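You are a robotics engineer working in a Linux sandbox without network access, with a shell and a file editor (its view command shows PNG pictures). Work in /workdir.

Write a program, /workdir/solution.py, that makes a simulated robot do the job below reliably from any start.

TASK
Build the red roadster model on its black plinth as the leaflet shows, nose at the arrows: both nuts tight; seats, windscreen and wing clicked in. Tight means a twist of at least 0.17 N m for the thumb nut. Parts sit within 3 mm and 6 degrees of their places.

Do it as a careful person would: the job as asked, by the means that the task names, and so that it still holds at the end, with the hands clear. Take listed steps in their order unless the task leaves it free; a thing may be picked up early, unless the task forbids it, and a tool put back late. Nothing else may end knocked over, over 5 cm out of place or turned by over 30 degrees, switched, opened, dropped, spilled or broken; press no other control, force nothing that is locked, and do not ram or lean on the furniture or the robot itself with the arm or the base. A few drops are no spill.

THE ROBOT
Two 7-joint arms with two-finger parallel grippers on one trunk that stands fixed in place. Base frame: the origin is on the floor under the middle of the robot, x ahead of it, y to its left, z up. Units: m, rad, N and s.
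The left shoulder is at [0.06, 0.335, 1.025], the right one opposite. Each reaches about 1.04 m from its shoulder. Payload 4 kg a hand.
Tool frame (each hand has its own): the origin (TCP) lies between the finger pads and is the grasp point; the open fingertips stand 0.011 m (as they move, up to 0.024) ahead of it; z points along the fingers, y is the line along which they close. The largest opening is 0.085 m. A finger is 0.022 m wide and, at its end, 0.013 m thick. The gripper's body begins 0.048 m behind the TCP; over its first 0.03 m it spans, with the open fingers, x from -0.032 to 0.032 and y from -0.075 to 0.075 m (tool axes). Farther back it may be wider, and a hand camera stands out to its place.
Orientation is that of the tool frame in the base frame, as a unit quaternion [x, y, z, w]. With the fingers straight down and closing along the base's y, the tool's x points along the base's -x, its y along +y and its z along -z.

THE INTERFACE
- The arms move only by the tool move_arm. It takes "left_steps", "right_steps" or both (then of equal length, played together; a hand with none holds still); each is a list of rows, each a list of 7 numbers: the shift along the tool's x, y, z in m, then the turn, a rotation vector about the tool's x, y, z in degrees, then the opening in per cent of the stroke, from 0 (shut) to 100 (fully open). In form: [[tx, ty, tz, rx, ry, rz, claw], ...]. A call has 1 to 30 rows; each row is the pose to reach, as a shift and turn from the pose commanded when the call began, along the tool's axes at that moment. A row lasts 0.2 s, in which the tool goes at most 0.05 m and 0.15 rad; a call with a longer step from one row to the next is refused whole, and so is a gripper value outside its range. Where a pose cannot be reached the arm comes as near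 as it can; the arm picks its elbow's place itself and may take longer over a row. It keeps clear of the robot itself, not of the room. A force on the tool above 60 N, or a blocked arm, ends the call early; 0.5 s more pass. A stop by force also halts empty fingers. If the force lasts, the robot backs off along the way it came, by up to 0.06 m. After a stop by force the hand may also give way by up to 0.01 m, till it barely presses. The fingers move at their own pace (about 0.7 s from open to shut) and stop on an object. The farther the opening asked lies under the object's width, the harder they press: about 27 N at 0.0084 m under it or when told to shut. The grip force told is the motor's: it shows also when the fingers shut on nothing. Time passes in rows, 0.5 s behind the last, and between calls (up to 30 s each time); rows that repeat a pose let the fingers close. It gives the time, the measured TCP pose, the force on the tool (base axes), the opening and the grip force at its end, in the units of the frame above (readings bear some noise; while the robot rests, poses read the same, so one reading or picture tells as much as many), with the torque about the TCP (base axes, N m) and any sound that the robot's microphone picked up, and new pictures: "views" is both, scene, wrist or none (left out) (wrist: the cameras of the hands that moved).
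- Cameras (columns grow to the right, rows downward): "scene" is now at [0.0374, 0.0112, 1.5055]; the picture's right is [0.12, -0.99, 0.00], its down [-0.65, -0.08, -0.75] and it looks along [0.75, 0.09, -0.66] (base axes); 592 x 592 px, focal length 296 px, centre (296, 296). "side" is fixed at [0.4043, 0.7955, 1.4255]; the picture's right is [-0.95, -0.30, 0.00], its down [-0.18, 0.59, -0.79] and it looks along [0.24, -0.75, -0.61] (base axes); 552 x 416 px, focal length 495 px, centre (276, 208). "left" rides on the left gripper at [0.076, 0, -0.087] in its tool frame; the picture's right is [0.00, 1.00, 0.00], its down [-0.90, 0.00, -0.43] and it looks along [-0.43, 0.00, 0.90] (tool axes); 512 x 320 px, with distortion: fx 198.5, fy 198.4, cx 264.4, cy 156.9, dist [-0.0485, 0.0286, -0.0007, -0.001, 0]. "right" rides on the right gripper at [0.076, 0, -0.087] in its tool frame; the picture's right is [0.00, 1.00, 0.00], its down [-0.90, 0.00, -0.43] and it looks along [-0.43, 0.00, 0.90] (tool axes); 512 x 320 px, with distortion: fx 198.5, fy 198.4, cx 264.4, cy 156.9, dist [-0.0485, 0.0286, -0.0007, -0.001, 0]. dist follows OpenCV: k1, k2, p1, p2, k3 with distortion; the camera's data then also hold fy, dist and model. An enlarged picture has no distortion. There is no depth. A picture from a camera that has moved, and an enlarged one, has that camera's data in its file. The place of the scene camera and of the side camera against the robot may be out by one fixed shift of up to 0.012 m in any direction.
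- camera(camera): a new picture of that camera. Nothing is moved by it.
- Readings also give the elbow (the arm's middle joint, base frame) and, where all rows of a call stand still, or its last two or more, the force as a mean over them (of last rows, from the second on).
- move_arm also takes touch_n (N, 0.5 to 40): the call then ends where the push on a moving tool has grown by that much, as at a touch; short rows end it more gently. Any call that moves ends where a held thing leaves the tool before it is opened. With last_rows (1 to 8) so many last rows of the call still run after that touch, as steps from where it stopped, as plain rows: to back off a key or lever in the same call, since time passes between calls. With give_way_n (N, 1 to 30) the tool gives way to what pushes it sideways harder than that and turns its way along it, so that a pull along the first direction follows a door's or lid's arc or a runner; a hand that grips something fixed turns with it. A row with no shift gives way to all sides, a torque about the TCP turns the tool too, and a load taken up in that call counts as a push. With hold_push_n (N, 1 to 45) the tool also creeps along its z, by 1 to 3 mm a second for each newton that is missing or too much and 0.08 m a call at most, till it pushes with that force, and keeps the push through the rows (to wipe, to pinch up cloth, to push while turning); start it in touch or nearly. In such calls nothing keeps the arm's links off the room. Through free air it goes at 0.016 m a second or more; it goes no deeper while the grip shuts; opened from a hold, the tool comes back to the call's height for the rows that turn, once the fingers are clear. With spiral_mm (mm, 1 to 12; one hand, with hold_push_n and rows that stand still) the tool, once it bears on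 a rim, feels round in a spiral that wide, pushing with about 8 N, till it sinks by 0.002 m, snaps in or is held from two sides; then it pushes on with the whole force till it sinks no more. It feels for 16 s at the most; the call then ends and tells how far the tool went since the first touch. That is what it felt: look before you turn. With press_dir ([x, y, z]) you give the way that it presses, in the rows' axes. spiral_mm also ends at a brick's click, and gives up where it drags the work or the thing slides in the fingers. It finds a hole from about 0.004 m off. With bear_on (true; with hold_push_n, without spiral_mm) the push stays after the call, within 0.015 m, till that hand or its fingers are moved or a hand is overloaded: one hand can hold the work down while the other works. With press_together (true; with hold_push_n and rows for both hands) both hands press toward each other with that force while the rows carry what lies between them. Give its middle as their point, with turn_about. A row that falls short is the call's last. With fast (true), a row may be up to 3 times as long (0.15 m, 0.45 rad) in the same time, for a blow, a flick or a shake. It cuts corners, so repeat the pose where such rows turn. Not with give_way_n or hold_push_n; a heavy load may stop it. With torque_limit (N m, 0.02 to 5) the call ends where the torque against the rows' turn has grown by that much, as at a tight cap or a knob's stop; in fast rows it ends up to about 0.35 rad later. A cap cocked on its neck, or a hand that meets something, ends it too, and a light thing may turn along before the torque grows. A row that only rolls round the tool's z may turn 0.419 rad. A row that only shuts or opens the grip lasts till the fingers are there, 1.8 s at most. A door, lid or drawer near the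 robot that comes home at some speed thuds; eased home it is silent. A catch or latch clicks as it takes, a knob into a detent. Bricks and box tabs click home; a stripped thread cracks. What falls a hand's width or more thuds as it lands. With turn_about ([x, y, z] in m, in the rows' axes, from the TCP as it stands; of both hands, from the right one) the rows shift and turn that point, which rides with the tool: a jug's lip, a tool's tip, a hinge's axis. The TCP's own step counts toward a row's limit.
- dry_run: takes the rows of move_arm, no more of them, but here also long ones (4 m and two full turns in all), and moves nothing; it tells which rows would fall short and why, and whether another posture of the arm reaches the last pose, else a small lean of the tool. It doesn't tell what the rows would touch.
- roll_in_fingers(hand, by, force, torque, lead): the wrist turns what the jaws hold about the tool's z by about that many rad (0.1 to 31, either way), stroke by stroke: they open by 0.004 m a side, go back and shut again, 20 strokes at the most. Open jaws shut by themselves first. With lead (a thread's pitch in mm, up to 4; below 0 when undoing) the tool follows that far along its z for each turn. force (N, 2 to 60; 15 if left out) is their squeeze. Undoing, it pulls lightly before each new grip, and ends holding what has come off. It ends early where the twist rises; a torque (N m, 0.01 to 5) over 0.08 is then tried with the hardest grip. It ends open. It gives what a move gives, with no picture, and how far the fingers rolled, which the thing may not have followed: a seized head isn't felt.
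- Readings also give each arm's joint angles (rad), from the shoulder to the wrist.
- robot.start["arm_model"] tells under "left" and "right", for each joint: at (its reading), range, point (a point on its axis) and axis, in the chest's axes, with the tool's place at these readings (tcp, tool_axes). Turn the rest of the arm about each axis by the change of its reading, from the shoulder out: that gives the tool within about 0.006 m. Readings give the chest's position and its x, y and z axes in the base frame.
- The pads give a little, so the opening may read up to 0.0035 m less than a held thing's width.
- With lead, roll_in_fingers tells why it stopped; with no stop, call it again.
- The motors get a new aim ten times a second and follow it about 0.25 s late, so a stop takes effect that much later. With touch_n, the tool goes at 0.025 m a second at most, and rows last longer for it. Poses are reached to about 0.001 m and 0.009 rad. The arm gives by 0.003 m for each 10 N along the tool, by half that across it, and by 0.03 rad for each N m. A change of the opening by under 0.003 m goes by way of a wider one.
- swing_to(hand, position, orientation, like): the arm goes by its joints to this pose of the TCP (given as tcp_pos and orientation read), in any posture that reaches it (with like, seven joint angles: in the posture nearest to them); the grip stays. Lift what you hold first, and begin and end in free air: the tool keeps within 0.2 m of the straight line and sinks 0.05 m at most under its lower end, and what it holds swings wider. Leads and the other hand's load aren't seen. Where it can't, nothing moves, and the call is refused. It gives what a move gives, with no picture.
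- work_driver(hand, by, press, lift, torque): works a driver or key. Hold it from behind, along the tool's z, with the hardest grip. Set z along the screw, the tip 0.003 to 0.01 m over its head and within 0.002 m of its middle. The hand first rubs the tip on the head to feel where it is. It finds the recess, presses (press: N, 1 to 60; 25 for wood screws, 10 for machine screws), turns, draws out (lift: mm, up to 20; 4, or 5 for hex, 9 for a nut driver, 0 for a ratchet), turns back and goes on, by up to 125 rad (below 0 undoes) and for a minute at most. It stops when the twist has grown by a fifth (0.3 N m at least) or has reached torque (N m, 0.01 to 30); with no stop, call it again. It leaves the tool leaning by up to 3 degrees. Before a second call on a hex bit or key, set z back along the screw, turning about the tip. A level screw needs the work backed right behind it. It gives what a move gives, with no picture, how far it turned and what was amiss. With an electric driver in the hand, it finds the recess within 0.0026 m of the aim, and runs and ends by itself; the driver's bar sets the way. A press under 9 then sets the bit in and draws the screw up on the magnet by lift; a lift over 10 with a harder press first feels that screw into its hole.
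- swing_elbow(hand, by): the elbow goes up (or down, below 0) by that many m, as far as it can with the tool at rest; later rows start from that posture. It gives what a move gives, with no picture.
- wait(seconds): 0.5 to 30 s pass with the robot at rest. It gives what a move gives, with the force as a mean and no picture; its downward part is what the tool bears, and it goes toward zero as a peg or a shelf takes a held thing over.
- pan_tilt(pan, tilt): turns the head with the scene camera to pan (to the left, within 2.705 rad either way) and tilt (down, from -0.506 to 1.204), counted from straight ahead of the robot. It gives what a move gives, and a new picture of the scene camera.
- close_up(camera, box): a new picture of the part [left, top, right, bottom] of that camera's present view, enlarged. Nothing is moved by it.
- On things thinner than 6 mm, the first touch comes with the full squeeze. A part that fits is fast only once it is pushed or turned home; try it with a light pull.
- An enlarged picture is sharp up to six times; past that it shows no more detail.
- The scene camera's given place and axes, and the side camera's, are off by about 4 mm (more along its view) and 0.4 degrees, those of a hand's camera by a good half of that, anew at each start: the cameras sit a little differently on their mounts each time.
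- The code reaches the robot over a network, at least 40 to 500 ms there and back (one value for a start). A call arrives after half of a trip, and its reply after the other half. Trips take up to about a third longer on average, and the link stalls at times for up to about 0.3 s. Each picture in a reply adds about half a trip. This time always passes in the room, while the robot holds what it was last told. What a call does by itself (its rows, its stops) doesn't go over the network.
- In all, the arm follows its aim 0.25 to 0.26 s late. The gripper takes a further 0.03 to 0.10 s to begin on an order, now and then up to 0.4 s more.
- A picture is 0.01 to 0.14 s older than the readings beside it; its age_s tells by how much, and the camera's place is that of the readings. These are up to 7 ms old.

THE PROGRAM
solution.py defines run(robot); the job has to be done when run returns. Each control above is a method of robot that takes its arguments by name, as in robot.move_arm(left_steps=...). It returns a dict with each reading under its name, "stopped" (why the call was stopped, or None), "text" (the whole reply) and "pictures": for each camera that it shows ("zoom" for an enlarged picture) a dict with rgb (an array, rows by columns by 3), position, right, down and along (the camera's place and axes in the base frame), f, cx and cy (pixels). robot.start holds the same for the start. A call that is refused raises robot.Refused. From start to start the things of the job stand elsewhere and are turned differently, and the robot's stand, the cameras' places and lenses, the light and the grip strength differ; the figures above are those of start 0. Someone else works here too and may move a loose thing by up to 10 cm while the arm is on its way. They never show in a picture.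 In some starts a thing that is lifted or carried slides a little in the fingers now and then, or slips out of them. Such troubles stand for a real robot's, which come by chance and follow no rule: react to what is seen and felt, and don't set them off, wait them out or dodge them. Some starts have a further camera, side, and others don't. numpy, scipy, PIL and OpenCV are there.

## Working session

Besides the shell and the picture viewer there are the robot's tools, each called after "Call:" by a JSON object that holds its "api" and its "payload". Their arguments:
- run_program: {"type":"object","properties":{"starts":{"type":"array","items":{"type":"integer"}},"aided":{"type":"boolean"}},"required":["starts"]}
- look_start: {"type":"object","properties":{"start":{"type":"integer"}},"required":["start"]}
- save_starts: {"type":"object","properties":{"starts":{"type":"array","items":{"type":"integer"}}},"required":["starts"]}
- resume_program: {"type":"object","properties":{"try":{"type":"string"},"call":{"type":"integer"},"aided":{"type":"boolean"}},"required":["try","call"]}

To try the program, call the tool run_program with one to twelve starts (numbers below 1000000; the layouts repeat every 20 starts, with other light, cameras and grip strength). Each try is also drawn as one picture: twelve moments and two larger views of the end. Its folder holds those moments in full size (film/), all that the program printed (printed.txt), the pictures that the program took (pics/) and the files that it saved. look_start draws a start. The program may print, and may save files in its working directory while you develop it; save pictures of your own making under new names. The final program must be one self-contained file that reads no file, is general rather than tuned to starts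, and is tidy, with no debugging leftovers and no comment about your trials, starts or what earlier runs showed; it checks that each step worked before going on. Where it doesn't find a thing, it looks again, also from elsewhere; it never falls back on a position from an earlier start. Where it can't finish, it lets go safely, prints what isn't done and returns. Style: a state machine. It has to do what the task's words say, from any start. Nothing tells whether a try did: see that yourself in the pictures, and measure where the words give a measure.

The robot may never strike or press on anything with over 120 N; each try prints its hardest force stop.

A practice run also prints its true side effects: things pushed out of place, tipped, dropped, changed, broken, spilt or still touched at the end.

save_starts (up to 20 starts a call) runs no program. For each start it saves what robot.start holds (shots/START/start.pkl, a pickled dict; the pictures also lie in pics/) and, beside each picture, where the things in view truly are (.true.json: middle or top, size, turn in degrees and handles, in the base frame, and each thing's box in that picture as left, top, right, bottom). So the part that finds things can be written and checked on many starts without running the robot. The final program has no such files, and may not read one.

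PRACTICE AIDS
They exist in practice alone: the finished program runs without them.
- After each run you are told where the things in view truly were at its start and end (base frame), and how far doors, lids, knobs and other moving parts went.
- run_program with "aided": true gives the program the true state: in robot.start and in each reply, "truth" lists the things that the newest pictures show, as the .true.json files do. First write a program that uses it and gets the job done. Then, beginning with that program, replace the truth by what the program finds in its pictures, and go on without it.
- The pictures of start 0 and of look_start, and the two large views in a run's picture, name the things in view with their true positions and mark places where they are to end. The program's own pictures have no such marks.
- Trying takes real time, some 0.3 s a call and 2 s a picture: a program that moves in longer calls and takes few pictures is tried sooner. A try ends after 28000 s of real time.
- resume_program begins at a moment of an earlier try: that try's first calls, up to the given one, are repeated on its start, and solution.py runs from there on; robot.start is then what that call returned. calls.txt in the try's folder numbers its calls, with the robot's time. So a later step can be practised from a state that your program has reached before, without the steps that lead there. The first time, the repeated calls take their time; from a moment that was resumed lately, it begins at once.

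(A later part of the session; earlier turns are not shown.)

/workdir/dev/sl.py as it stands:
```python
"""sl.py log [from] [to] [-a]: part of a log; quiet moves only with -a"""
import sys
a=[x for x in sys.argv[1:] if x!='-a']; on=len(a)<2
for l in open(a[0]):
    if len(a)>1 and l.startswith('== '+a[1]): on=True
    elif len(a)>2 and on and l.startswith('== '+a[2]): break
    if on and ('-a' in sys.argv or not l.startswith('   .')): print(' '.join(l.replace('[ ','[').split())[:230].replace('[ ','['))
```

```bash
cd /workdir; python3 dev/sl.py runs/019_start121/log.txt "left flank" "right flank" | cut -c1-210 | head -48; echo; python3 dev/sl.py runs/019_start128/log.txt "centre console" "left seat" | cut -c1-210 | head -60
```

```text
== left flank -> APPROACH 2493s real
grasp left cost 4.16 (-4, 51.5, 17) play 10.0 cant 15 lean [0. -11. 0.] [0. 4. -0.]
> approach #470 0s 2493s real
f095_left_flank_approach left flank 0.78/346 moved [1.53 0.8 -0.21 -0.41 0.08 -0.1 ]
f096_left_flank_approach left flank 0.33/454 moved [-4.52 -6.66 -0.12 -0.06 0.19 0.23]
> pick #474 0s 2504s real
#476 l touch_n=6 [828.2 206.4 788.8] F [0.1 0.2 0.6] M [0.02, -0.03, 0.03] open 28.7
#478 l touch_n=20 [827.8 205.8 813.8] F [-0.4 0.5 -1.7] M [0.01, 0.02, 0.02] open 12.8
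> bring #478 1239s 2515s real
f097_left_flank_bring left flank 0.68/743 moved [3.48 -0.67 -0.97 -4.32 -3.88 -0.53]
f098_left_flank_bring left flank 0.69/750 moved [-0.24 0.11 -0.13 0.04 0.02 0.01]
car moved [-0.05 -0.16 0.09] vs target [0.41 3.9 64.6 4.3 -4.03 0.31] off 7.0 mean 0.78 low []
> insert #490 0s 2545s real
#492 l touch_n=5 [541.2 43.8 821.3] F [0.4 0.6 -1.8] M [0.06, 0.03, -0.01] open 12.2 gap [0.47 1.4 11.71 -0.02 0.1 -0.05]
#493 l touch_n=5 [542.2 44.8 811. ] F [0.6 3.1 1.1] M [-0.02, -0.01, 0.05] open 12.2 gap [1.35 0.39 1.41 -0.02 0.26 -0.05] stopped in row 14 (left hand): TOUCH
#494 l touch_n=5 [542.2 44.5 811.5] F [-0.2 2.5 -0.7] M [0.09, -0.01, 0.03] open 12.2 gap [1.52 0.44 1.83 0.07 -0.31 0.03] stopped in row 5 (left hand): TOUCH
#495 l hold_push_n=8 [542.5 44.7 810.6] F [-2.8 5.5 6.5] M [-0.26, 0.06, 0.0] open 12.2 gap [1.2 0.03 1.09 -0.1 0.34 -0.05]
#496 l [542.5 44.5 811. ] F [-1. 3.6 2.5] M [-0.07, 0.02, 0.02] open 12.2 gap [1.17 0.08 1.41 -0.02 0.1 -0.05]
> release #496 1269s 2573s real
f099_left_flank_release left flank 0.66/459 moved [2.07 0.32 -0.98 -1.41 -1.71 0.13]
f100_left_flank_release left flank 0.68/453 moved [-0.42 -0.19 -0.07 -0.15 0.08 0.11]
car moved [-0.39 -0.24 0.15] vs target [-0.15 1.08 1.07 1.24 -1.53 -0.19] off 2.5 mean 0.73 low ['front nut 0.44/184']
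left flank: it hasn't gone into its seat
> recover #504 0s 2617s real
#505 l touch_n=20 [542.6 43.2 834.2] F [-0.1 0.1 -2.6] M [0.05, 0.03, 0.03] open 12.2 gap [-1.29 1.02 24.26 1.24 -1.69 -0.19]
> bring #505 1282s 2637s real
> pass_on #505 1282s 2637s real
#508 l touch_n=4 [606.5 342.7 790.2] F [0.7 0.7 0. ] M [-0.1, 0.0, 0.01] open 12.2 stopped in row 19 (left hand): TOUCH
#510 l touch_n=8 [605.7 345. 824.6] F [0.6 0.3 -0.7] M [-0.02, 0.0, 0.0] open 16.9
left flank: the other hand can't take it over
> recover #512 1303s 2667s real
== left flank -> SEARCH 2667s real
> search #512 1303s 2667s real
stock: missing ['left flank'] changed []
f101_left_flank_search left flank 0.39/450 moved [1.5 -0.99 -0.51 -0.68 -2.05 -0.45]
f102_left_flank_search left flank 0.61/799 moved [658.18 337.51 749.38 -1.36 2.94 89.16]
== left flank -> APPROACH 2904s real
grasp left cost 0.26 (-4, 51.5, 17) play 10.0 cant 0 lean [-3. 5. 0.] [0. 4. -0.]
> approach #536 0s 2904s real
f103_left_flank_approach left flank 0.75/318 moved [0.15 0.26 -0.41 -0.39 -0.33 0.01]
f104_left_flank_approach left flank 0.22/324 moved [-8.53 -3.96 -0. -0.18 -0.09 -0.54]
> pick #541 0s 2930s real
#543 l touch_n=6 [607.9 336.6 791.4] F [0.2 -0.1 1. ] M [0.0, 0.0, 0.0] open 22.4
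#545 l touch_n=20 [608.6 337.4 816.9] F [-0.3 -0.5 -2.1] M [0.03, 0.02, 0.0] open 12.8
> bring #545 1376s 2938s real
f105_left_flank_bring left flank 0.71/800 moved [-0.5 -0.39 -0.15 -1.57 0.19 -0.77]
f106_left_flank_bring left flank 0.72/800 moved [-0.43 0.06 -0.05 0.04 0.01 0.02]
car moved [0.04 0.01 -0.02] vs target [2.75 3.38 66.02 1.4 0.32 0.76] off 3.9 mean 0.77 low []

== centre console -> APPROACH 867s real
grasp right cost 0.33 (-3, 0, 8) play 10.0 cant 0 lean [-0. -0. 0.] [-0. 0. 0.]
> approach #198 0s 867s real
f033_centre_console_approach centre console 0.90/197 moved [-0.81 0.39 0.15 -0.3 -0.18 0.41]
f034_centre_console_approach centre console 0.63/197 moved [2.78 0.39 0.02 -0.26 -0.01 0.65]
> pick #201 0s 879s real
#203 r touch_n=6 [629.3 -213.2 778.6] F [0.6 0. -0.1] M [0.01, 0.01, 0.03] open 22.4
#204 r touch_n=6 [629.6 -213.2 779.9] F [0.6 1.4 0.1] M [0.01, 0.0, 0.01] open 22.4
#206 r touch_n=20 [630.3 -213.6 805.1] F [-0.3 -0.6 0. ] M [0.01, -0.01, -0.02] open 11.9
> bring #206 356s 891s real
f035_centre_console_bring centre console 0.77/348 moved [0.18 0.84 0.08 0.01 -0.15 -0.58]
f036_centre_console_bring centre console 0.77/349 moved [0.03 0.27 -0.03 -0.03 0.02 0.03]
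car moved [0.73 0.2 0.19] vs target [-0.61 -0.17 59.43 -0.09 -0.02 0.71] off 0.7 mean 0.78 low []
> insert #211 0s 912s real
#213 r touch_n=5 [598. 30.4 810.1] F [-0.7 0.3 0.1] M [0.02, 0.0, 0.0] open 11.9 gap [-0.05 -0.33 7.83 -0.08 -0.02 -0.26]
#214 r touch_n=5 [598.5 30.3 807.9] F [0. -0.8 0.3] M [0.0, -0.02, 0.02] open 11.9 gap [-0.14 -0.82 5.63 -0.08 -0.02 -0.1 ] stopped in row 9 (right hand): TOUCH
#215 r touch_n=5 [597.7 30.3 802. ] F [0.5 -1.3 2.4] M [0.04, 0.01, -0.01] open 11.9 gap [-0.12 -0.02 -0.27 -0.08 -0.02 -0.26]
#216 r hold_push_n=8 [597.7 30.4 802. ] F [-1.2 -3.5 7.6] M [-0.04, 0.06, 0.0] open 11.9 gap [0.07 -0.11 -0.25 -0.25 -0.18 -0.26]
#217 r [597.7 30.4 802. ] F [-0.1 -0.7 4.8] M [0.03, 0.03, -0.05] open 11.9 gap [0.07 -0.11 -0.25 -0.25 -0.18 -0.26]
> release #217 384s 944s real
f037_centre_console_release centre console 0.78/82 moved [-4.96 0.13 5.67 0.06 -1.43 0.34]
f038_centre_console_release centre console 0.79/82 moved [0.07 0.11 0.19 -0.01 -0.05 0.01]
car moved [0.07 -0.33 -0.12] vs target [-5.26 -0.24 -5.66 -0.21 1.22 -0.36] off 4.8 mean 0.82 low []
centre console: it hasn't gone into its seat
> recover #219 0s 954s real
#220 r touch_n=20 [596.9 32. 823.2] F [0.5 0.2 0.7] M [0.0, 0.01, 0.0] open 11.9 gap [-3.83 0.64 15.55 -0.05 1.38 -0.35]
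> bring #220 388s 962s real
f039_centre_console_bring centre console 0.80/350 moved [4.61 0.41 -5.52 -0.1 1.39 -0.38]
f040_centre_console_bring centre console 0.81/350 moved [0.1 0.21 0.2 0.02 -0.11 0.04]
car moved [0.03 0.33 0.08] vs target [5.69 -1.73 65.54 0.38 -1.29 0.87] off 5.6 mean 0.78 low []
> insert #226 0s 990s real
#228 r touch_n=5 [596.2 29.5 811.9] F [-0.1 -0.4 1.1] M [0.01, -0.01, -0.02] open 11.9 gap [-1.26 0.34 9.74 -0.1 0.17 0.06]
#229 r touch_n=5 [596.6 29.9 801.9] F [0.6 -0.2 0.9] M [0.01, -0.03, -0.03] open 11.9 gap [-0.68 0.01 -0.24 -0.02 -0.07 0.06] stopped in row 15 (right hand): TOUCH
#230 r hold_push_n=8 [596.8 30.1 801.8] F [-1.6 -1.9 7.6] M [0.08, 0.01, 0.01] open 11.9 gap [-0.39 -0.19 -0.33 -0.02 -0.24 0.06]
#231 r [596.9 30.2 801.8] F [-2.2 -1.9 6. ] M [0.05, 0.01, 0.01] open 11.9 gap [-0.33 -0.24 -0.34 0.06 -0.15 0.06]
> release #231 419s 1015s real
f041_centre_console_release centre console 0.76/82 moved [-4.47 -0.14 5.27 -0.03 -1.11 0.41]
f042_centre_console_release centre console 0.74/87 moved [-0.04 0.13 -0.12 0. 0.02 0.01]
car moved [0.06 -0.34 -0.13] vs target [-5.18 0.12 -5.53 0.04 0.99 -0.62] off 4.8 mean 0.82 low []
centre console: it hasn't gone into its seat
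> recover #233 0s 1020s real
#234 r touch_n=20 [597.3 30.7 824.1] F [-0.1 -0.2 0.2] M [0.0, 0.02, 0.02] open 11.9 gap [-4.86 -0.32 16.77 0.04 1.16 -0.62]
> bring #234 424s 1029s real
#237 l [380.1 105.6 908.7] F [1.8 -0.7 -0.1] M [0.0, 0.03, 0.01] open 85.2 left hand out of reach, approached as far as the arm can: row 24 (row 24: joint 1, 7 at its end (1 is at the shoulder); short by 0.009 
f043_centre_console_bring centre console 0.79/331 moved [4.27 0.55 -5.01 -0.16 1.47 -0.34]
f044_centre_console_bring centre console 0.79/349 moved [-0. 0.21 0.33 -0.03 0.5 0.1 ]
car moved [-0.2 0.33 0. ] vs target [4.48 0.55 62.41 -0.24 -0.92 0.34] off 4.3 mean 0.78 low []
> insert #241 0s 1048s real
#243 r touch_n=5 [596.4 29.9 811. ] F [0.3 0.6 0.4] M [-0.05, -0.01, 0.0] open 11.9 gap [-0.82 0.24 8.73 0.26 0.21 -0.15]
#244 r touch_n=5 [596.7 30.2 802. ] F [-0.3 -1.1 0.4] M [-0.05, -0.02, 0.0] open 11.9 gap [-0.26 -0.27 -0.24 -0.15 -0.19 0.26] stopped in row 14 (right hand): TOUCH
#245 r hold_push_n=8 [596.8 30.3 802. ] F [-2.5 -3.6 8.6] M [-0.1, 0.07, -0.03] open 11.9 gap [-0.21 -0.42 -0.25 -0.23 -0.11 0.09]
#246 r [596.8 30.2 802. ] F [0.6 -0.4 3.9] M [-0.08, -0.05, -0.02] open 11.9 gap [-0.26 -0.46 -0.24 -0.31 -0.19 0.26]
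> release #246 453s 1077s real
f045_centre_console_release centre console 0.69/103 moved [-0.43 0.02 0.18 0.01 0.65 0.38]
f046_centre_console_release centre console 0.68/104 moved [0.22 0.06 0.19 0. -0.1 -0.14]
car moved [0.37 -0.33 -0.07] vs target [-0.39 -0.28 0.07 -0.23 -0.97 -0.35] off 0.8 mean 0.82 low ['front wheel set 0.52/41']
#250 r touch_n=8 [596.6 29. 833.7] F [0.6 -0.3 0. ] M [0.02, -0.03, 0.02] open 16.6
> check #252 461s 1094s real
f047_centre_console_check centre console 0.74/255 moved [0.54 0.55 0.15 0.48 -0.04 0.11]
f048_centre_console_check centre console 0.74/260 moved [0.08 0.06 0.11 -0.14 0.04 0. ]
```

```bash
cd /workdir; ls; wc -l src/*.py; ls runs | tail -15
```

```text
dev
pics
runs
shots
solution.py
src
start0
   297 src/a_geometry.py
   242 src/b_parts.py
   279 src/c_vision.py
   272 src/d_robot.py
   207 src/e_kit.py
   241 src/f_search.py
   267 src/g_work.py
   318 src/h_eyes.py
   342 src/i_job.py
  2465 total
018_start201
018_start202
018_start203
019_start120
019_start121
019_start122
019_start123
019_start124
019_start125
019_start126
019_start127
019_start128
019_start129
019_start130
019_start131
```

```bash
cd /workdir; cat src/i_job.py
```

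```text
# ---------------------------------------------------------------------------------------------
# The job
# ---------------------------------------------------------------------------------------------

NUT_TORQUE = 0.25
MOST_SETBACKS = 8
SEATED_WITHIN = 2.4

State = enum.Enum("State", "SURVEY CHOOSE SEARCH APPROACH PICK BRING PASS_ON INSERT CLICK RELEASE "
                           "CHECK SCREW REFASTEN INSPECT RECOVER GIVE_UP DONE")


class Job:
    """The state machine. Each state is a method that checks its step and names the next state."""

    def __init__(self, robot):
        self.work = Workplace(robot)
        self.plan, self.eyes = Planner(self.work), Surveyor(self.work)
        self.part, self.grasp, self.setbacks = self.work.plinth, None, collections.Counter()
        self.doubts = []

    def run(self):
        state = State.SURVEY
        while state is not State.DONE:
            try:
                state = getattr(self, state.name.lower())()
            except Setback as setback:
                print(f"{self.part.name}: {setback}")
                self.setbacks[self.part] += 1
                if self.setbacks[self.part] > MOST_SETBACKS + 3:
                    break
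                tired = self.setbacks[self.part] > MOST_SETBACKS
                state = State.GIVE_UP if tired else State.RECOVER
        undone = [part.name for part in self.work.parts if not part.fitted] + self.doubts
        print("Not done: " + ", ".join(undone) if undone else "The roadster is built.")

    def survey(self):
        """Finds the plinth, sets the cameras by it, and finds the parts."""
        for arm in self.work.arms:
            self.work.park(arm)
        self.eyes.find_plinth()
        self.eyes.calibrate_hands()
        for arm in self.work.arms:
            self.work.park(arm)
        self.eyes.calibrate_head()
        return State.CHOOSE

    def choose(self):
        """Takes the next part of the leaflet, and plans how to get it to its seat."""
        undone = [part for part in self.work.parts if not part.fitted]
        if not undone or self.catch_loose():
            return State.INSPECT
        part = self.part = undone[0]
        if not part.known:
            return State.SEARCH
        if self.at_home():
            part.put(part.pose, part.host)
            return State.CHOOSE
        if part.on_stud:
            return State.SCREW
        self.grasp = self.plan.best_grasp(part)
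        if self.grasp is None:
            part.forget()
            raise Setback("there is no room for the fingers")
        return State.APPROACH

    def search(self):
        """Looks for a part that isn't known, place by place."""
        part, eyes = self.part, self.eyes
        if any(eyes.look_for(part, place) for place in eyes.likely_places(part)):
            return State.CHOOSE
        raise Setback("it is nowhere to be seen")

    def approach(self):
        """Brings the open hand near the part, and measures it from there."""
        work, part, grasp, arm = self.work, self.part, self.grasp, self.grasp.arm
        work.park(work.other(arm))
        if arm.cramped:
            work.park(arm)
        stand_off, before, views = work.stand_off(arm, part.pose @ grasp.entry), part.pose, []
        eye = (stand_off @ arm.camera.eye)[:3, 3]
        if part.kind.stand and self.eyes.witness(arm, part, part.pose, eye, overhead_vantages):
            views.append(self.eyes.look(arm.camera, part, 25))
        work.travel(arm, stand_off)
        self.eyes.locate(part, views + [self.eyes.look(arm.camera, part, 25)])
        if apart(before, part.pose)[1] > 30 or not self.plan.can_pick(part, grasp, 0.9):
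            raise Setback("it lies otherwise than planned")
        return State.PICK

    def pick(self):
        """Closes the fingers on the part, and lifts it or takes it from the other hand."""
        work, part, grasp, arm = self.work, self.part, self.grasp, self.grasp.arm
        giver, goal, width = part.base, part.pose @ grasp.entry, grasp.grip.width
        arm.aim = grasp.opening
        arm.move(goal @ shift(z=(inverse(goal) @ arm.order)[2, 3]), rest=4)
        if not arm.move(goal, pace=5, touch_n=6) and apart(arm.pose, goal)[0] > 1.5:
            arm.move(goal, rest=2, touch_n=6)
        if apart(arm.pose, goal)[0] > 3:
            raise Setback("the fingers don't get to it")
        if grasp.shallow:
            arm.move(shift(z=-4) @ arm.order, pace=0.5, touch_n=3)
        arm.set_fingers(0)
        if not max(width - 3, width / 2) < arm.opening < width + 4:
            raise Setback("the fingers don't hold it")
        arm.load, part.tight, work.link.snapped = width, False, False
        part.put(arm.pose @ grasp.hold, arm)
        if giver:
            work.let_go(giver)
        else:
            self.lift()
        return State.BRING

    def bring(self):
        """Carries the part over its seat, and measures it against the car with both cameras."""
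        work, part, arm = self.work, self.part, self.part.base
        if not self.can_seat():
            return State.PASS_ON
        work.park(work.other(arm))
        heights = np.arange(part.depth + 12, 120, 3)
        height = next((height for height in heights if all(
            clearance(part.shape, part.target @ shift(*part.berth, height), *thing) >= 10
            for thing in work.things(part))), heights[-1])
        work.travel(arm, self.over_seat(*part.berth, height + 4))
        self.eyes.witness(work.other(arm), part, part.pose, arm.camera.pose[:3, 3], side_vantages)
        self.measure_in_hand()
        return State.INSERT if self.can_seat() else State.PASS_ON

    def pass_on(self):
        """Holds the part out to the other hand, which can grip it as its seat needs."""
        work, part, giver = self.work, self.part, self.part.base
        taker = work.other(giver)
        work.park(taker)
        relay = self.plan.relay(part, [self.held()])
        if relay is None:
            work.put_down(part)
            raise Setback("the other hand can't take it over")
        _, grasp, meeting = relay
        work.travel(giver, meeting @ inverse(part.offset))
        self.eyes.witness(taker, part, part.pose, giver.camera.pose[:3, 3], side_vantages)
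        views = [self.eyes.look(arm.camera, part, 25) for arm in work.arms]
        work.park(taker)
        work.travel(taker, part.pose @ grasp.entry @ shift(z=-130))
        taker.move(work.stand_off(taker, part.pose @ grasp.entry), rest=2)
        views.append(self.eyes.look(taker.camera, part, 25))
        part.put(self.eyes.measure_held(part, views).pose, giver)
        if not self.plan.can_meet(part, self.held(), grasp, 0.3):
            raise Setback("it is held otherwise than planned")
        self.grasp = grasp
        return State.PICK

    def insert(self):
        """Lowers the part into its seat by touch, and feels round if it lands on a rim."""
        part, arm = self.part, self.part.base
        arm.move(self.over_seat(*part.berth, part.height))
        arm.move(self.over_seat(*part.berth, part.depth + 3),
                 self.over_seat(*part.bias, part.depth + 2.5), pace=4, touch_n=5)
        if not self.sink():
            arm.press(-UP, 12, rows=2, spiral_mm=3)
            self.sink()
        return State.CLICK if part.clicks else State.RELEASE

    def click(self):
        """Presses harder until the catch is heard to take, or holds against a light pull."""
        part, arm, link = self.part, self.part.base, self.work.link
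        for force in (13, 18):
            if not link.snapped:
                arm.press(-UP, force)
        if not link.snapped:
            if not arm.move(shift(z=12) @ arm.order, pace=0.5, touch_n=2.5) or part.height > 1.5:
                raise Setback("it doesn't click in")
            link.catches += 1
        arm.move(arm.pose)
        return State.RELEASE

    def release(self):
        """Makes sure that the part is in its seat, and lets go of it."""
        part, arm = self.part, self.part.base
        if not part.clicks:
            self.measure_in_hand()
            if part.off_seat(part.thread) > SEATED_WITHIN:
                raise Setback("it hasn't gone into its seat")
        part.put(part.pose)
        part.tight = part.clicks
        self.work.let_go(arm)
        return State.CHECK

    def check(self):
        """Looks whether the part has stayed in its seat."""
        part = self.part
        views = [self.eyes.look(arm.camera, part, 20) for arm in self.work.arms]
        fit = self.eyes.measure_seated(part, views, part.pose)
        if fit.worth < LOOKS_RIGHT - 0.05:
            part.forget()
            raise Setback("it isn't seen in its seat")
        self.eyes.measure_car(part, views, fit)
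        if part.on_stud and not part.tight:
            return State.SCREW
        if not self.at_home():
            part.tight = False
            raise Setback("it isn't in its seat")
        return State.CHOOSE

    def screw(self):
        """Runs a nut down its stud until the wrist feels the torque."""
        work, part, arm = self.work, self.part, self.grasp.arm
        grip, rolled = part.kind.grips[0], 0.0
        goal = part.target @ shift(z=part.height) @ grip.tool(0, 0, -1.0)
        goal = tool_pose(goal[:3, 3], attitude(goal)[0], attitude(arm.order)[1])
        arm.aim = grip.width + grip.play
        work.travel(arm, goal @ shift(z=-30))
        if arm.move(goal, pace=5, touch_n=6):
            raise Setback("the fingers don't get round it")
        while not part.tight and rolled < 2 * np.pi * (part.thread + 2.5):
            reply = work.link.call("roll_in_fingers", hand=arm.name, by=25, force=15,
                                   torque=NUT_TORQUE, lead=1.0)
            arm.recount()
            rolled += max(reply["fingers rolled"], 3)
            part.tight = "rose to the torque" in reply["text"]
        part.put(part.target @ shift(z=max(part.height + arm.pose[2, 3] - goal[2, 3], 0)))
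        work.let_go(arm)
        if not part.tight:
            raise Setback("it doesn't get tight")
        return State.CHECK

    def refasten(self):
        """Presses with the fingertips on each part that has a catch, until the loose one clicks."""
        work = self.work
        for part in reversed(self.fastened()):
            if self.catch_loose():
                grasp = cheapest(self.plan.fitting_grasps(part))[0]
                arm, goal = grasp.arm, part.pose @ grasp.entry
                work.park(work.other(arm))
                arm.aim = 0.0
                work.travel(arm, goal @ shift(z=-42))
                arm.move(goal, pace=2, touch_n=7)
                work.let_go(arm)
        if self.catch_loose():
            work.link.catches = len(self.fastened())
            self.doubts.append("a catch that was heard to come loose")
        return State.CHOOSE

    def inspect(self):
        """Looks whether all is still on the car; if it is all fast too, takes the hands away."""
        gone = self.eyes.look_round_car()
        for part in reversed(gone):
            part.forget()
        if gone:
            self.part = gone[0]
            raise Setback("it is no longer on the car")
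        if self.catch_loose():
            return State.REFASTEN
        for arm in self.work.arms:
            self.work.park(arm)
        return State.DONE

    def recover(self):
        """Gets the hands clear, and goes on from what is still held or known."""
        work, part = self.work, self.part
        if part is work.plinth:
            return State.SURVEY
        for arm in work.arms:
            if arm.aim < FULLY_OPEN and not (part.base is arm and arm.holding):
                if part.base in (arm, None):
                    part.forget()
                work.let_go(arm)
        if part.base in work.arms and part.clicks and work.link.snapped:
            return State.RELEASE
        if part.base in work.arms:
            self.lift()
            if self.setbacks[part] % 4:
                return State.BRING
            work.put_down(part)
        return State.CHOOSE

    def give_up(self):
        """Sets down what is held, and takes the hands away."""
        if self.part.base in self.work.arms and self.part.base.holding:
            self.lift()
            self.work.put_down(self.part)
        for arm in self.work.arms:
            if arm.aim < FULLY_OPEN:
                self.work.let_go(arm)
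            self.work.park(arm)
        return State.DONE

    def held(self):
        """The grasp as it is now."""
        arm = self.part.base
        return Grasp(arm, replace(self.grasp.grip, width=arm.opening), self.part.offset)

    def can_seat(self):
        return self.plan.can_seat(self.part, self.held(), margin=-1.5)

    def over_seat(self, x, y, z):
        """The tool's pose that takes the held part to some place over its seat."""
        return self.part.target @ shift(x, y, z) @ inverse(self.part.offset)

    def measure_in_hand(self):
        part = self.part
        views = [self.eyes.look(arm.camera, part, 20, part.target) for arm in self.work.arms]
        self.eyes.measure_car(part, views, self.eyes.measure_held(part, views))

    def lift(self):
        """Draws the held part gently off whatever it rests on."""
        part, arm = self.part, self.part.base
        way = part.pose[:3, 2] if part.pose[2, 2] > 0.98 else UP
        seated = np.linalg.norm((part.pose - part.target)[:2, 3]) < 8
        rise = max(25, seated * (part.depth + 5 - part.height))
        if arm.move(shift(*rise * way) @ arm.order, pace=4, touch_n=20):
            raise Setback("it is caught on something")

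    def sink(self):
        """Lowers the held part as long as it gives way, and tells whether it has got home."""
        part, arm, before = self.part, self.part.base, np.inf
        pace = 1 if part.depth < 20 else 1.5
        while part.thread + 0.7 < part.height < before - 0.5:
            before = part.height
            arm.move(self.over_seat(*part.bias, -2.5), pace=pace, touch_n=5)
        if part.height > part.depth + 2:
            raise Setback("it lands on something above its seat")
        if not part.thread and not self.work.link.snapped:
            arm.press(-UP, 8)
        return part.height < part.thread + 1.5

    def fastened(self):
        return [part for part in self.work.parts if part.clicks and part.fitted]

    def catch_loose(self):
        return self.work.link.catches < len(self.fastened())

    def at_home(self):
        """Whether the part in hand or in mind is in its seat, and fast there if it should be."""
        part = self.part
        if part.clicks:
            return part.tight and part.off_seat() < 2 * SEATED_WITHIN
        return part.off_seat() < SEATED_WITHIN and (part.tight or not part.thread)


def run(robot):
    Job(robot).run()
```

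```bash
cd /workdir; cat src/h_eyes.py
```

```text
# ---------------------------------------------------------------------------------------------
# Looking
# ---------------------------------------------------------------------------------------------

def overhead_vantages(arm, point):
    """Poses from which an arm's camera looks steeply down on a point."""
    for twist, tilt in itertools.product(range(-120, 121, 20), range(-40, 41, 10)):
        yaw = heading(point - arm.shoulder) + twist
        yield arm.vantage(point, yaw, tilt, 250, yaw)


def side_vantages(arm, point):
    """Poses from which an arm's camera looks across at a point, from that arm's side."""
    for swing, tilt, distance in itertools.product(range(-60, 61, 15), (62, 48), (310, 345, 380)):
        bearing = arm.side * 90 + swing
        tools = [arm.vantage(point, bearing, tilt, distance, bearing + way * skew, -way * 0.65)
                 for way in (1, -1) for skew in (90, 60)]
        yield from sorted(filter(arm.reaches, tools), key=arm.strain)[:1]


def mean_score(bodies):
    met = sum(body.score * body.count for body in bodies)
    return met / (sum(body.count for body in bodies) + 1)


def nearby(place, others):
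    """How many of some places lie close to one, seen from above."""
    return sum(np.linalg.norm((place - other)[:2]) < 35 for other in others)


class Surveyor:
    """Takes the cameras where they see well, and keeps what is known of the things up to date."""

    def __init__(self, work):
        self.work, self.first_view, self.visits = work, None, collections.defaultdict(list)

    def view(self, camera, points, detail):
        """A view of some points that knows what may stand in its way."""
        view = camera.look(points, detail)
        view.screens = self.work.things()
        for arm in self.work.arms:
            view.screens += arm.hand()[:1 if arm.camera is camera else 2]
        return view

    def look(self, camera, part, margin, *also):
        """A view of where a part is expected, and also of some other poses of it."""
        corners = [carry(pose, part.shape.around(margin)) for pose in (part.pose, *also)]
        return self.view(camera, np.vstack(corners), 2.6 if part.shape.size.max() < 200 else 1.9)

    def look_over(self, camera, low, high, detail):
        """A view of the space between two corners, with its colours sorted out."""
        view = self.view(camera, list(itertools.product(*zip(low, high))), detail)
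        spots, room = self.work.spots()
        view.colours = colours(view, spots[room > 12])
        return view

    def find_plinth(self):
        """Turns the head about until it sees the plinth; the arrows tell where the nose goes."""
        plinth, head = self.work.plinth, self.work.head
        for tilt, pan in itertools.product((45, 25), (0, 40, -40)):
            for guess in dark_slabs(head.turn_to(pan, tilt), *plinth.shape.size[:2]):
                views, fits = [head.camera.look(carry(guess, plinth.shape.around(30)), 1.7)], []
                for pose in (guess, guess @ turn(z=180)):
                    for reach in (10, 4, 2):
                        fit = fit_near(plinth.shape, views, pose, (9, 9, 9, 0, 0, 2), pose, reach)
                        pose = fit.pose
                    fits.append(fit)
                best = best_fit(fits)
                if best.worth > LOOKS_RIGHT:
                    return plinth.put(best.pose)
        raise Setback("the plinth is nowhere to be seen")

    def calibrate_hands(self):
        """Looks at the plinth from several sides with each hand, to learn how its camera sits."""
        work, plinth, views = self.work, self.work.plinth, []
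        mounts, fit = [arm.camera.mount for arm in work.arms], Body(plinth.shape, plinth.pose)
        for arm in work.arms:
            work.park(work.other(arm))
            ends = sorted(carry(plinth.pose, [(80, 0, 0), (-80, 0, 0)]),
                          key=lambda end: np.linalg.norm(end - arm.shoulder))
            for end, twist, tilt in ((0, -100, 32), (1, -30, -15), (0, 40, 8), (1, 110, 32)):
                yaw = heading(ends[end] - arm.shoulder) + arm.side * twist
                poses = (arm.vantage(ends[end], yaw, less, 255, yaw)
                         for less in range(tilt, -60, -4))
                pose = next(filter(arm.reaches, poses), None)
                if pose is None:
                    continue
                work.travel(arm, pose)
                corners = carry(plinth.pose, plinth.shape.around(12 if views else 30))
                views.append(self.view(arm.camera, corners, 1.7))
                if len(views) == 1:
                    fit = fit_around(plinth.shape, views, plinth.pose, (5, 5, 5, 0, 0, 2),
                                     plinth.pose, (26, 26, 16, 0, 0, 2))
                else:
                    slack = Slack(10, 10, 10, 0, 0, 2)
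                    fit = Body(plinth.shape, plinth.pose, (slack, plinth.pose))
                    for reach in (7, 2):
                        align([fit], views, [slack, *mounts], reach)
                plinth.put(fit.pose)
        if fit.worth < LOOKS_RIGHT:
            raise Setback("the hands' cameras don't make out the plinth")

    def calibrate_head(self):
        """Sets the head's camera by the plinth as the hands saw it; finds board and parts."""
        work, plinth, camera = self.work, self.work.plinth, self.work.head.camera
        view = self.look(camera, plinth, 30)
        found = fit_around(plinth.shape, [view], plinth.pose, (9, 9, 9, 0, 0, 1), plinth.pose,
                           (26, 26, 0, 0, 0, 0))
        true_pose = plinth.pose @ inverse(found.pose) @ view.pose
        camera.mount.x = as_step(inverse(view.start) @ true_pose)
        for reach in (4, 2):
            align([Body(plinth.shape, plinth.pose)], [view], [camera.mount], reach)
        surroundings = carry(plinth.pose, plinth.shape.around((400, 400, 0)))
        work.outline = board_outline(camera.look(surroundings, 0.8), plinth)
        self.first_view = self.take_stock()

    def take_stock(self):
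        """Gives the head's view, having checked the loose parts and looked for the missing."""
        work = self.work
        for arm in work.arms:
            work.park(arm)
        low, high = work.outline.min(axis=0), work.outline.max(axis=0)
        view = self.look_over(work.head.camera, low - (70, 220, 0), high + (70, 220, 60), 1.6)
        for part in work.parts:
            if part.known and not part.fitted:
                fit = self.measure_lying(part, [view], 3)
                if fit.count > 60 and fit.score < (0.3 if part.kind.stand else LOOKS_RIGHT):
                    part.forget()
        while True:
            missing = [part for part in work.parts if not part.known]
            kinds = dict.fromkeys(part.kind for part in missing)
            view.screens = work.things(*kinds)
            for kind, fit in find_upright(kinds, view, low, high):
                part = next((one for one in missing if one.kind is kind and not one.known), None)
                if part and not crowded(fit.shape, fit.pose, view, 3):
                    part.put(fit.pose @ kind.rest)
                    if kind.stand:
                        work.stands.setdefault(kind, fit.pose)
                    view.screens.append((fit.shape, fit.pose))
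            if not any(part.known for part in missing):
                view.screens = work.things()
                return view

    def likely_places(self, part):
        """Where a missing part may lie: as the head finds it, at a stray blot, or as last seen.

        Places that were looked at for it before come last.
        """
        work, visits = self.work, self.visits[part]
        view = self.take_stock()
        origin = work.plinth.centre if part.last_seen is None else part.last_seen
        places = [part.centre] if part.known else []
        part.forget()
        view.screens = work.things() + [piece for arm in work.arms for piece in arm.hand()]
        shape = part.shape if part.kind in work.stands else part.kind.laid_out
        odd = view.on_level(strays(view, self.first_view, shape, work.outline), work.board + 10)
        odd = [place for place in odd if work.beside_board(place) < 230][:3]
        near = any(np.linalg.norm((place - origin)[:2]) < 200 for place in odd[:1])
        for place in odd[:near] + [origin] + odd[near:]:
            places += [] if nearby(place, places) else [place]
        for place in sorted(places, key=lambda place: nearby(place, visits)):
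            visits.append(place)
            yield place

    def look_for(self, part, place):
        """Looks round a place from two sides, and tells whether the part is there."""
        work, views, eye = self.work, [], None
        point = np.r_[place[:2], work.board + 20]
        arm = min(work.arms, key=lambda arm: np.linalg.norm(point - arm.shoulder))
        low, high = search_box(part.shape, point)
        rim = np.array([0.5, 0.5, 0]) * part.shape.size.max()
        work.park(work.other(arm))
        while len(views) < 2 and self.step_aside(arm, point, eye):
            views.append(self.look_over(arm.camera, low - rim, high + rim, 2.2))
            views[-1].screens.append(work.slab())
            eye = arm.camera.pose[:3, 3]
        if not views:
            return False
        fit = self.measure_seated(part, views, part.target)
        if fit.worth < 0.65:
            fit = best_fit([fit, find_anyhow(part.kind, views, low, high)])
        if fit.worth > LOOKS_RIGHT:
            part.put(part.kind.righted(fit.pose))
            part.seen = fit.seen
        return part.known

    def step_aside(self, arm, point, eye):
        """Takes a camera to where it sees a point well apart from another eye, if there is room."""
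        def gain(place):
            spread = 0 if eye is None else np.linalg.norm(bend(place - point, eye - point))
            hidden = any(shape.hides(carry(inverse(at), [point]), carry(inverse(at), place))
                         for shape, at in self.work.things())
            return min(spread / 45, 1) - hidden - np.linalg.norm(bend(place - point, UP)) / 200

        return self.take_best(arm, overhead_vantages(arm, point), gain)

    def witness(self, arm, part, pose, eye, *vantages):
        """Takes a camera to where it adds most to what another eye tells of a part at a pose."""
        screens = self.work.things(part) + self.work.other(arm).hand()
        point = carry(pose, part.shape.centre)
        known = part.shape.information(pose, eye, screens[:-1]) + 0.2 * np.eye(6)

        def gain(place):
            return np.linalg.slogdet(known + part.shape.information(pose, place, screens))[1] / 2

        return self.take_best(arm, [tool for some in vantages for tool in some(arm, point)], gain)

    def take_best(self, arm, tools, gain):
        """Goes to that pose, of those clear of everything, where the camera's place gains most."""
        work, choices = self.work, []
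        points = np.vstack([fingers_shape(FULLY_OPEN).hull, palm_shape().skin])
        for tool in filter(arm.reaches, tools):
            hand = carry(tool, points)
            gaps = (shape.gap(carry(inverse(at), hand)).min()
                    for shape, at in work.other(arm).hand())
            if hand[:, 2].min() > work.board + 75 and all(gap > 65 for gap in gaps):
                choices.append((arm.strain(tool) / 2 - gain((tool @ arm.camera.eye)[:3, 3]), tool))
        for _, tool in sorted(choices, key=lambda choice: choice[0]):
            if work.room(tool, FULLY_OPEN, work.things()) > 5:
                work.travel(arm, tool)
                return True
        return False

    def measure_lying(self, part, views, leeway, swing=0):
        """Fits a part within some mm of where it is expected, or swung round from there."""
        pivot = shift(*part.centre) @ turn(z=heading(part.pose[:3, 0]))
        pose = pivot @ turn(z=swing) @ inverse(pivot) @ part.pose
        yaw = 0 if part.thread else min(np.degrees(2 * leeway / part.shape.size.max()), 20)
        lean = 6 if part.kind.stand else 0
        return fit_around(part.shape, views, pose, (3, 3, 0.4, 0.4, 0.4 + lean / 2, yaw), pivot,
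                          (leeway, leeway, 0, 0, lean, yaw))

    def locate(self, part, views):
        """Measures a part where it lies, and those of its neighbours that show as well."""
        swings = (0, 180) if part.kind.turns == 1 else (0,)
        fit = best_fit(self.measure_lying(part, views, 12, swing) for swing in swings)
        if fit.worth < LOOKS_RIGHT:
            part.forget()
            raise Setback("it isn't where it was")
        part.put(fit.pose)
        for other in self.work.parts:
            if other.known and other.base is None and other is not part:
                pivot = shift(*other.centre)
                fit = fit_near(other.shape, views, other.pose, (1, 1, 0.1, 0, 0, 0.5), pivot)
                if fit.count > 150 and fit.score > 0.65:
                    other.put(fit.pose)

    def measure_held(self, part, views):
        """Fits a part that may have slid or turned in the fingers."""
        arm = part.base
        pivot = arm.pose @ shift(z=fingertip(arm.opening) - 8)
        fit = fit_around(part.shape, views, part.pose, (3, 0.5, 3, 0.8, 4, 0.8), pivot,
                         (15, 0, 15, 0, 14, 0))
        if fit.worth < LOOKS_RIGHT:
            askew = fit_around(part.shape, views, fit.pose, (3, 1.5, 3, 4, 4, 1.5), pivot,
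                               (4, 0, 5, 14, 3, 3))
            fit = askew if askew.worth > LOOKS_RIGHT + 0.05 else fit
        if fit.worth < LOOKS_RIGHT - 0.05:
            raise Setback("it can't be made out in the fingers")
        return fit

    def measure_seated(self, part, views, pose):
        """Fits a part that should rest on the car in about some pose."""
        return fit_around(part.shape, views, pose, (2, 2, 3, 2, 2, 2),
                          pose @ shift(*part.shape.centre), (3, 3, 8, 0, 0, 0), 1.09)

    def measure_car(self, part, views, fit):
        """Fits the car and, against it, a part that is on its way there."""
        plinth = self.work.plinth
        bodies = self.fit_car(views, part, fit)
        if mean_score(bodies.values()) < 0.4:
            shifted = fit_around(plinth.shape, views, plinth.pose, (3, 3, 0.3, 0, 0, 1),
                                 plinth.pose, (25, 25, 0, 0, 0, 4))
            if shifted.worth > LOOKS_RIGHT:
                plinth.put(shifted.pose)
            bodies = self.fit_car(views, part, fit)
        if mean_score(bodies.values()) < 0.3:
            raise Setback("the car isn't where it was")
        for each, body in bodies.items():
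            each.put(body.pose, each.host)
        part.put(fit.pose, part.base)
        part.seen = fit.seen
        return bodies

    def fit_car(self, views, part=None, *fits):
        """Fits the plinth and all that is on it but for some part, along with some other fits."""
        bodies, slacks = {}, [slack for fit in fits for slack, _ in fit.joints]
        for each in (self.work.plinth, *self.work.parts):
            if each.host is None:
                slack, start, joints = Slack(1, 1, 0.3, 0.03, 0.03, 0.3), each.pose, []
            elif each.fitted and each is not part and each.host in bodies:
                slack = Slack(0.3, 0.3, 0.3, 0.15, 0.15, 0.3)
                start, joints = bodies[each.host].start @ each.seat, bodies[each.host].joints
            else:
                continue
            bodies[each] = Body(each.shape, start, (slack, start), *joints)
            slacks.append(slack)
        for view in views:
            slacks.append(Slack(0.35, 0.35, 0.35, 0, 0, 0))
            view.joints.append((slacks[-1], shift()))
        align([*fits, *bodies.values()], views, slacks, 2.0)
        return bodies

    def look_round_car(self):
        """Looks at the whole car with each hand in turn, and names the parts that aren't there."""
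        work, views, eye, gone = self.work, [], None, []
        corners = carry(work.plinth.pose @ shift(z=25), work.plinth.shape.around((0, 0, 30)))
        for arm in work.arms:
            work.park(work.other(arm))
            if self.step_aside(arm, work.plinth.centre + 100 * UP, eye):
                views.append(self.view(arm.camera, corners, 2.2))
                eye = arm.camera.pose[:3, 3]
        for part, body in self.fit_car(views).items():
            if part.host in gone or (part.host and body.count > 100 and body.score < 0.2):
                gone.append(part)
        return gone
```

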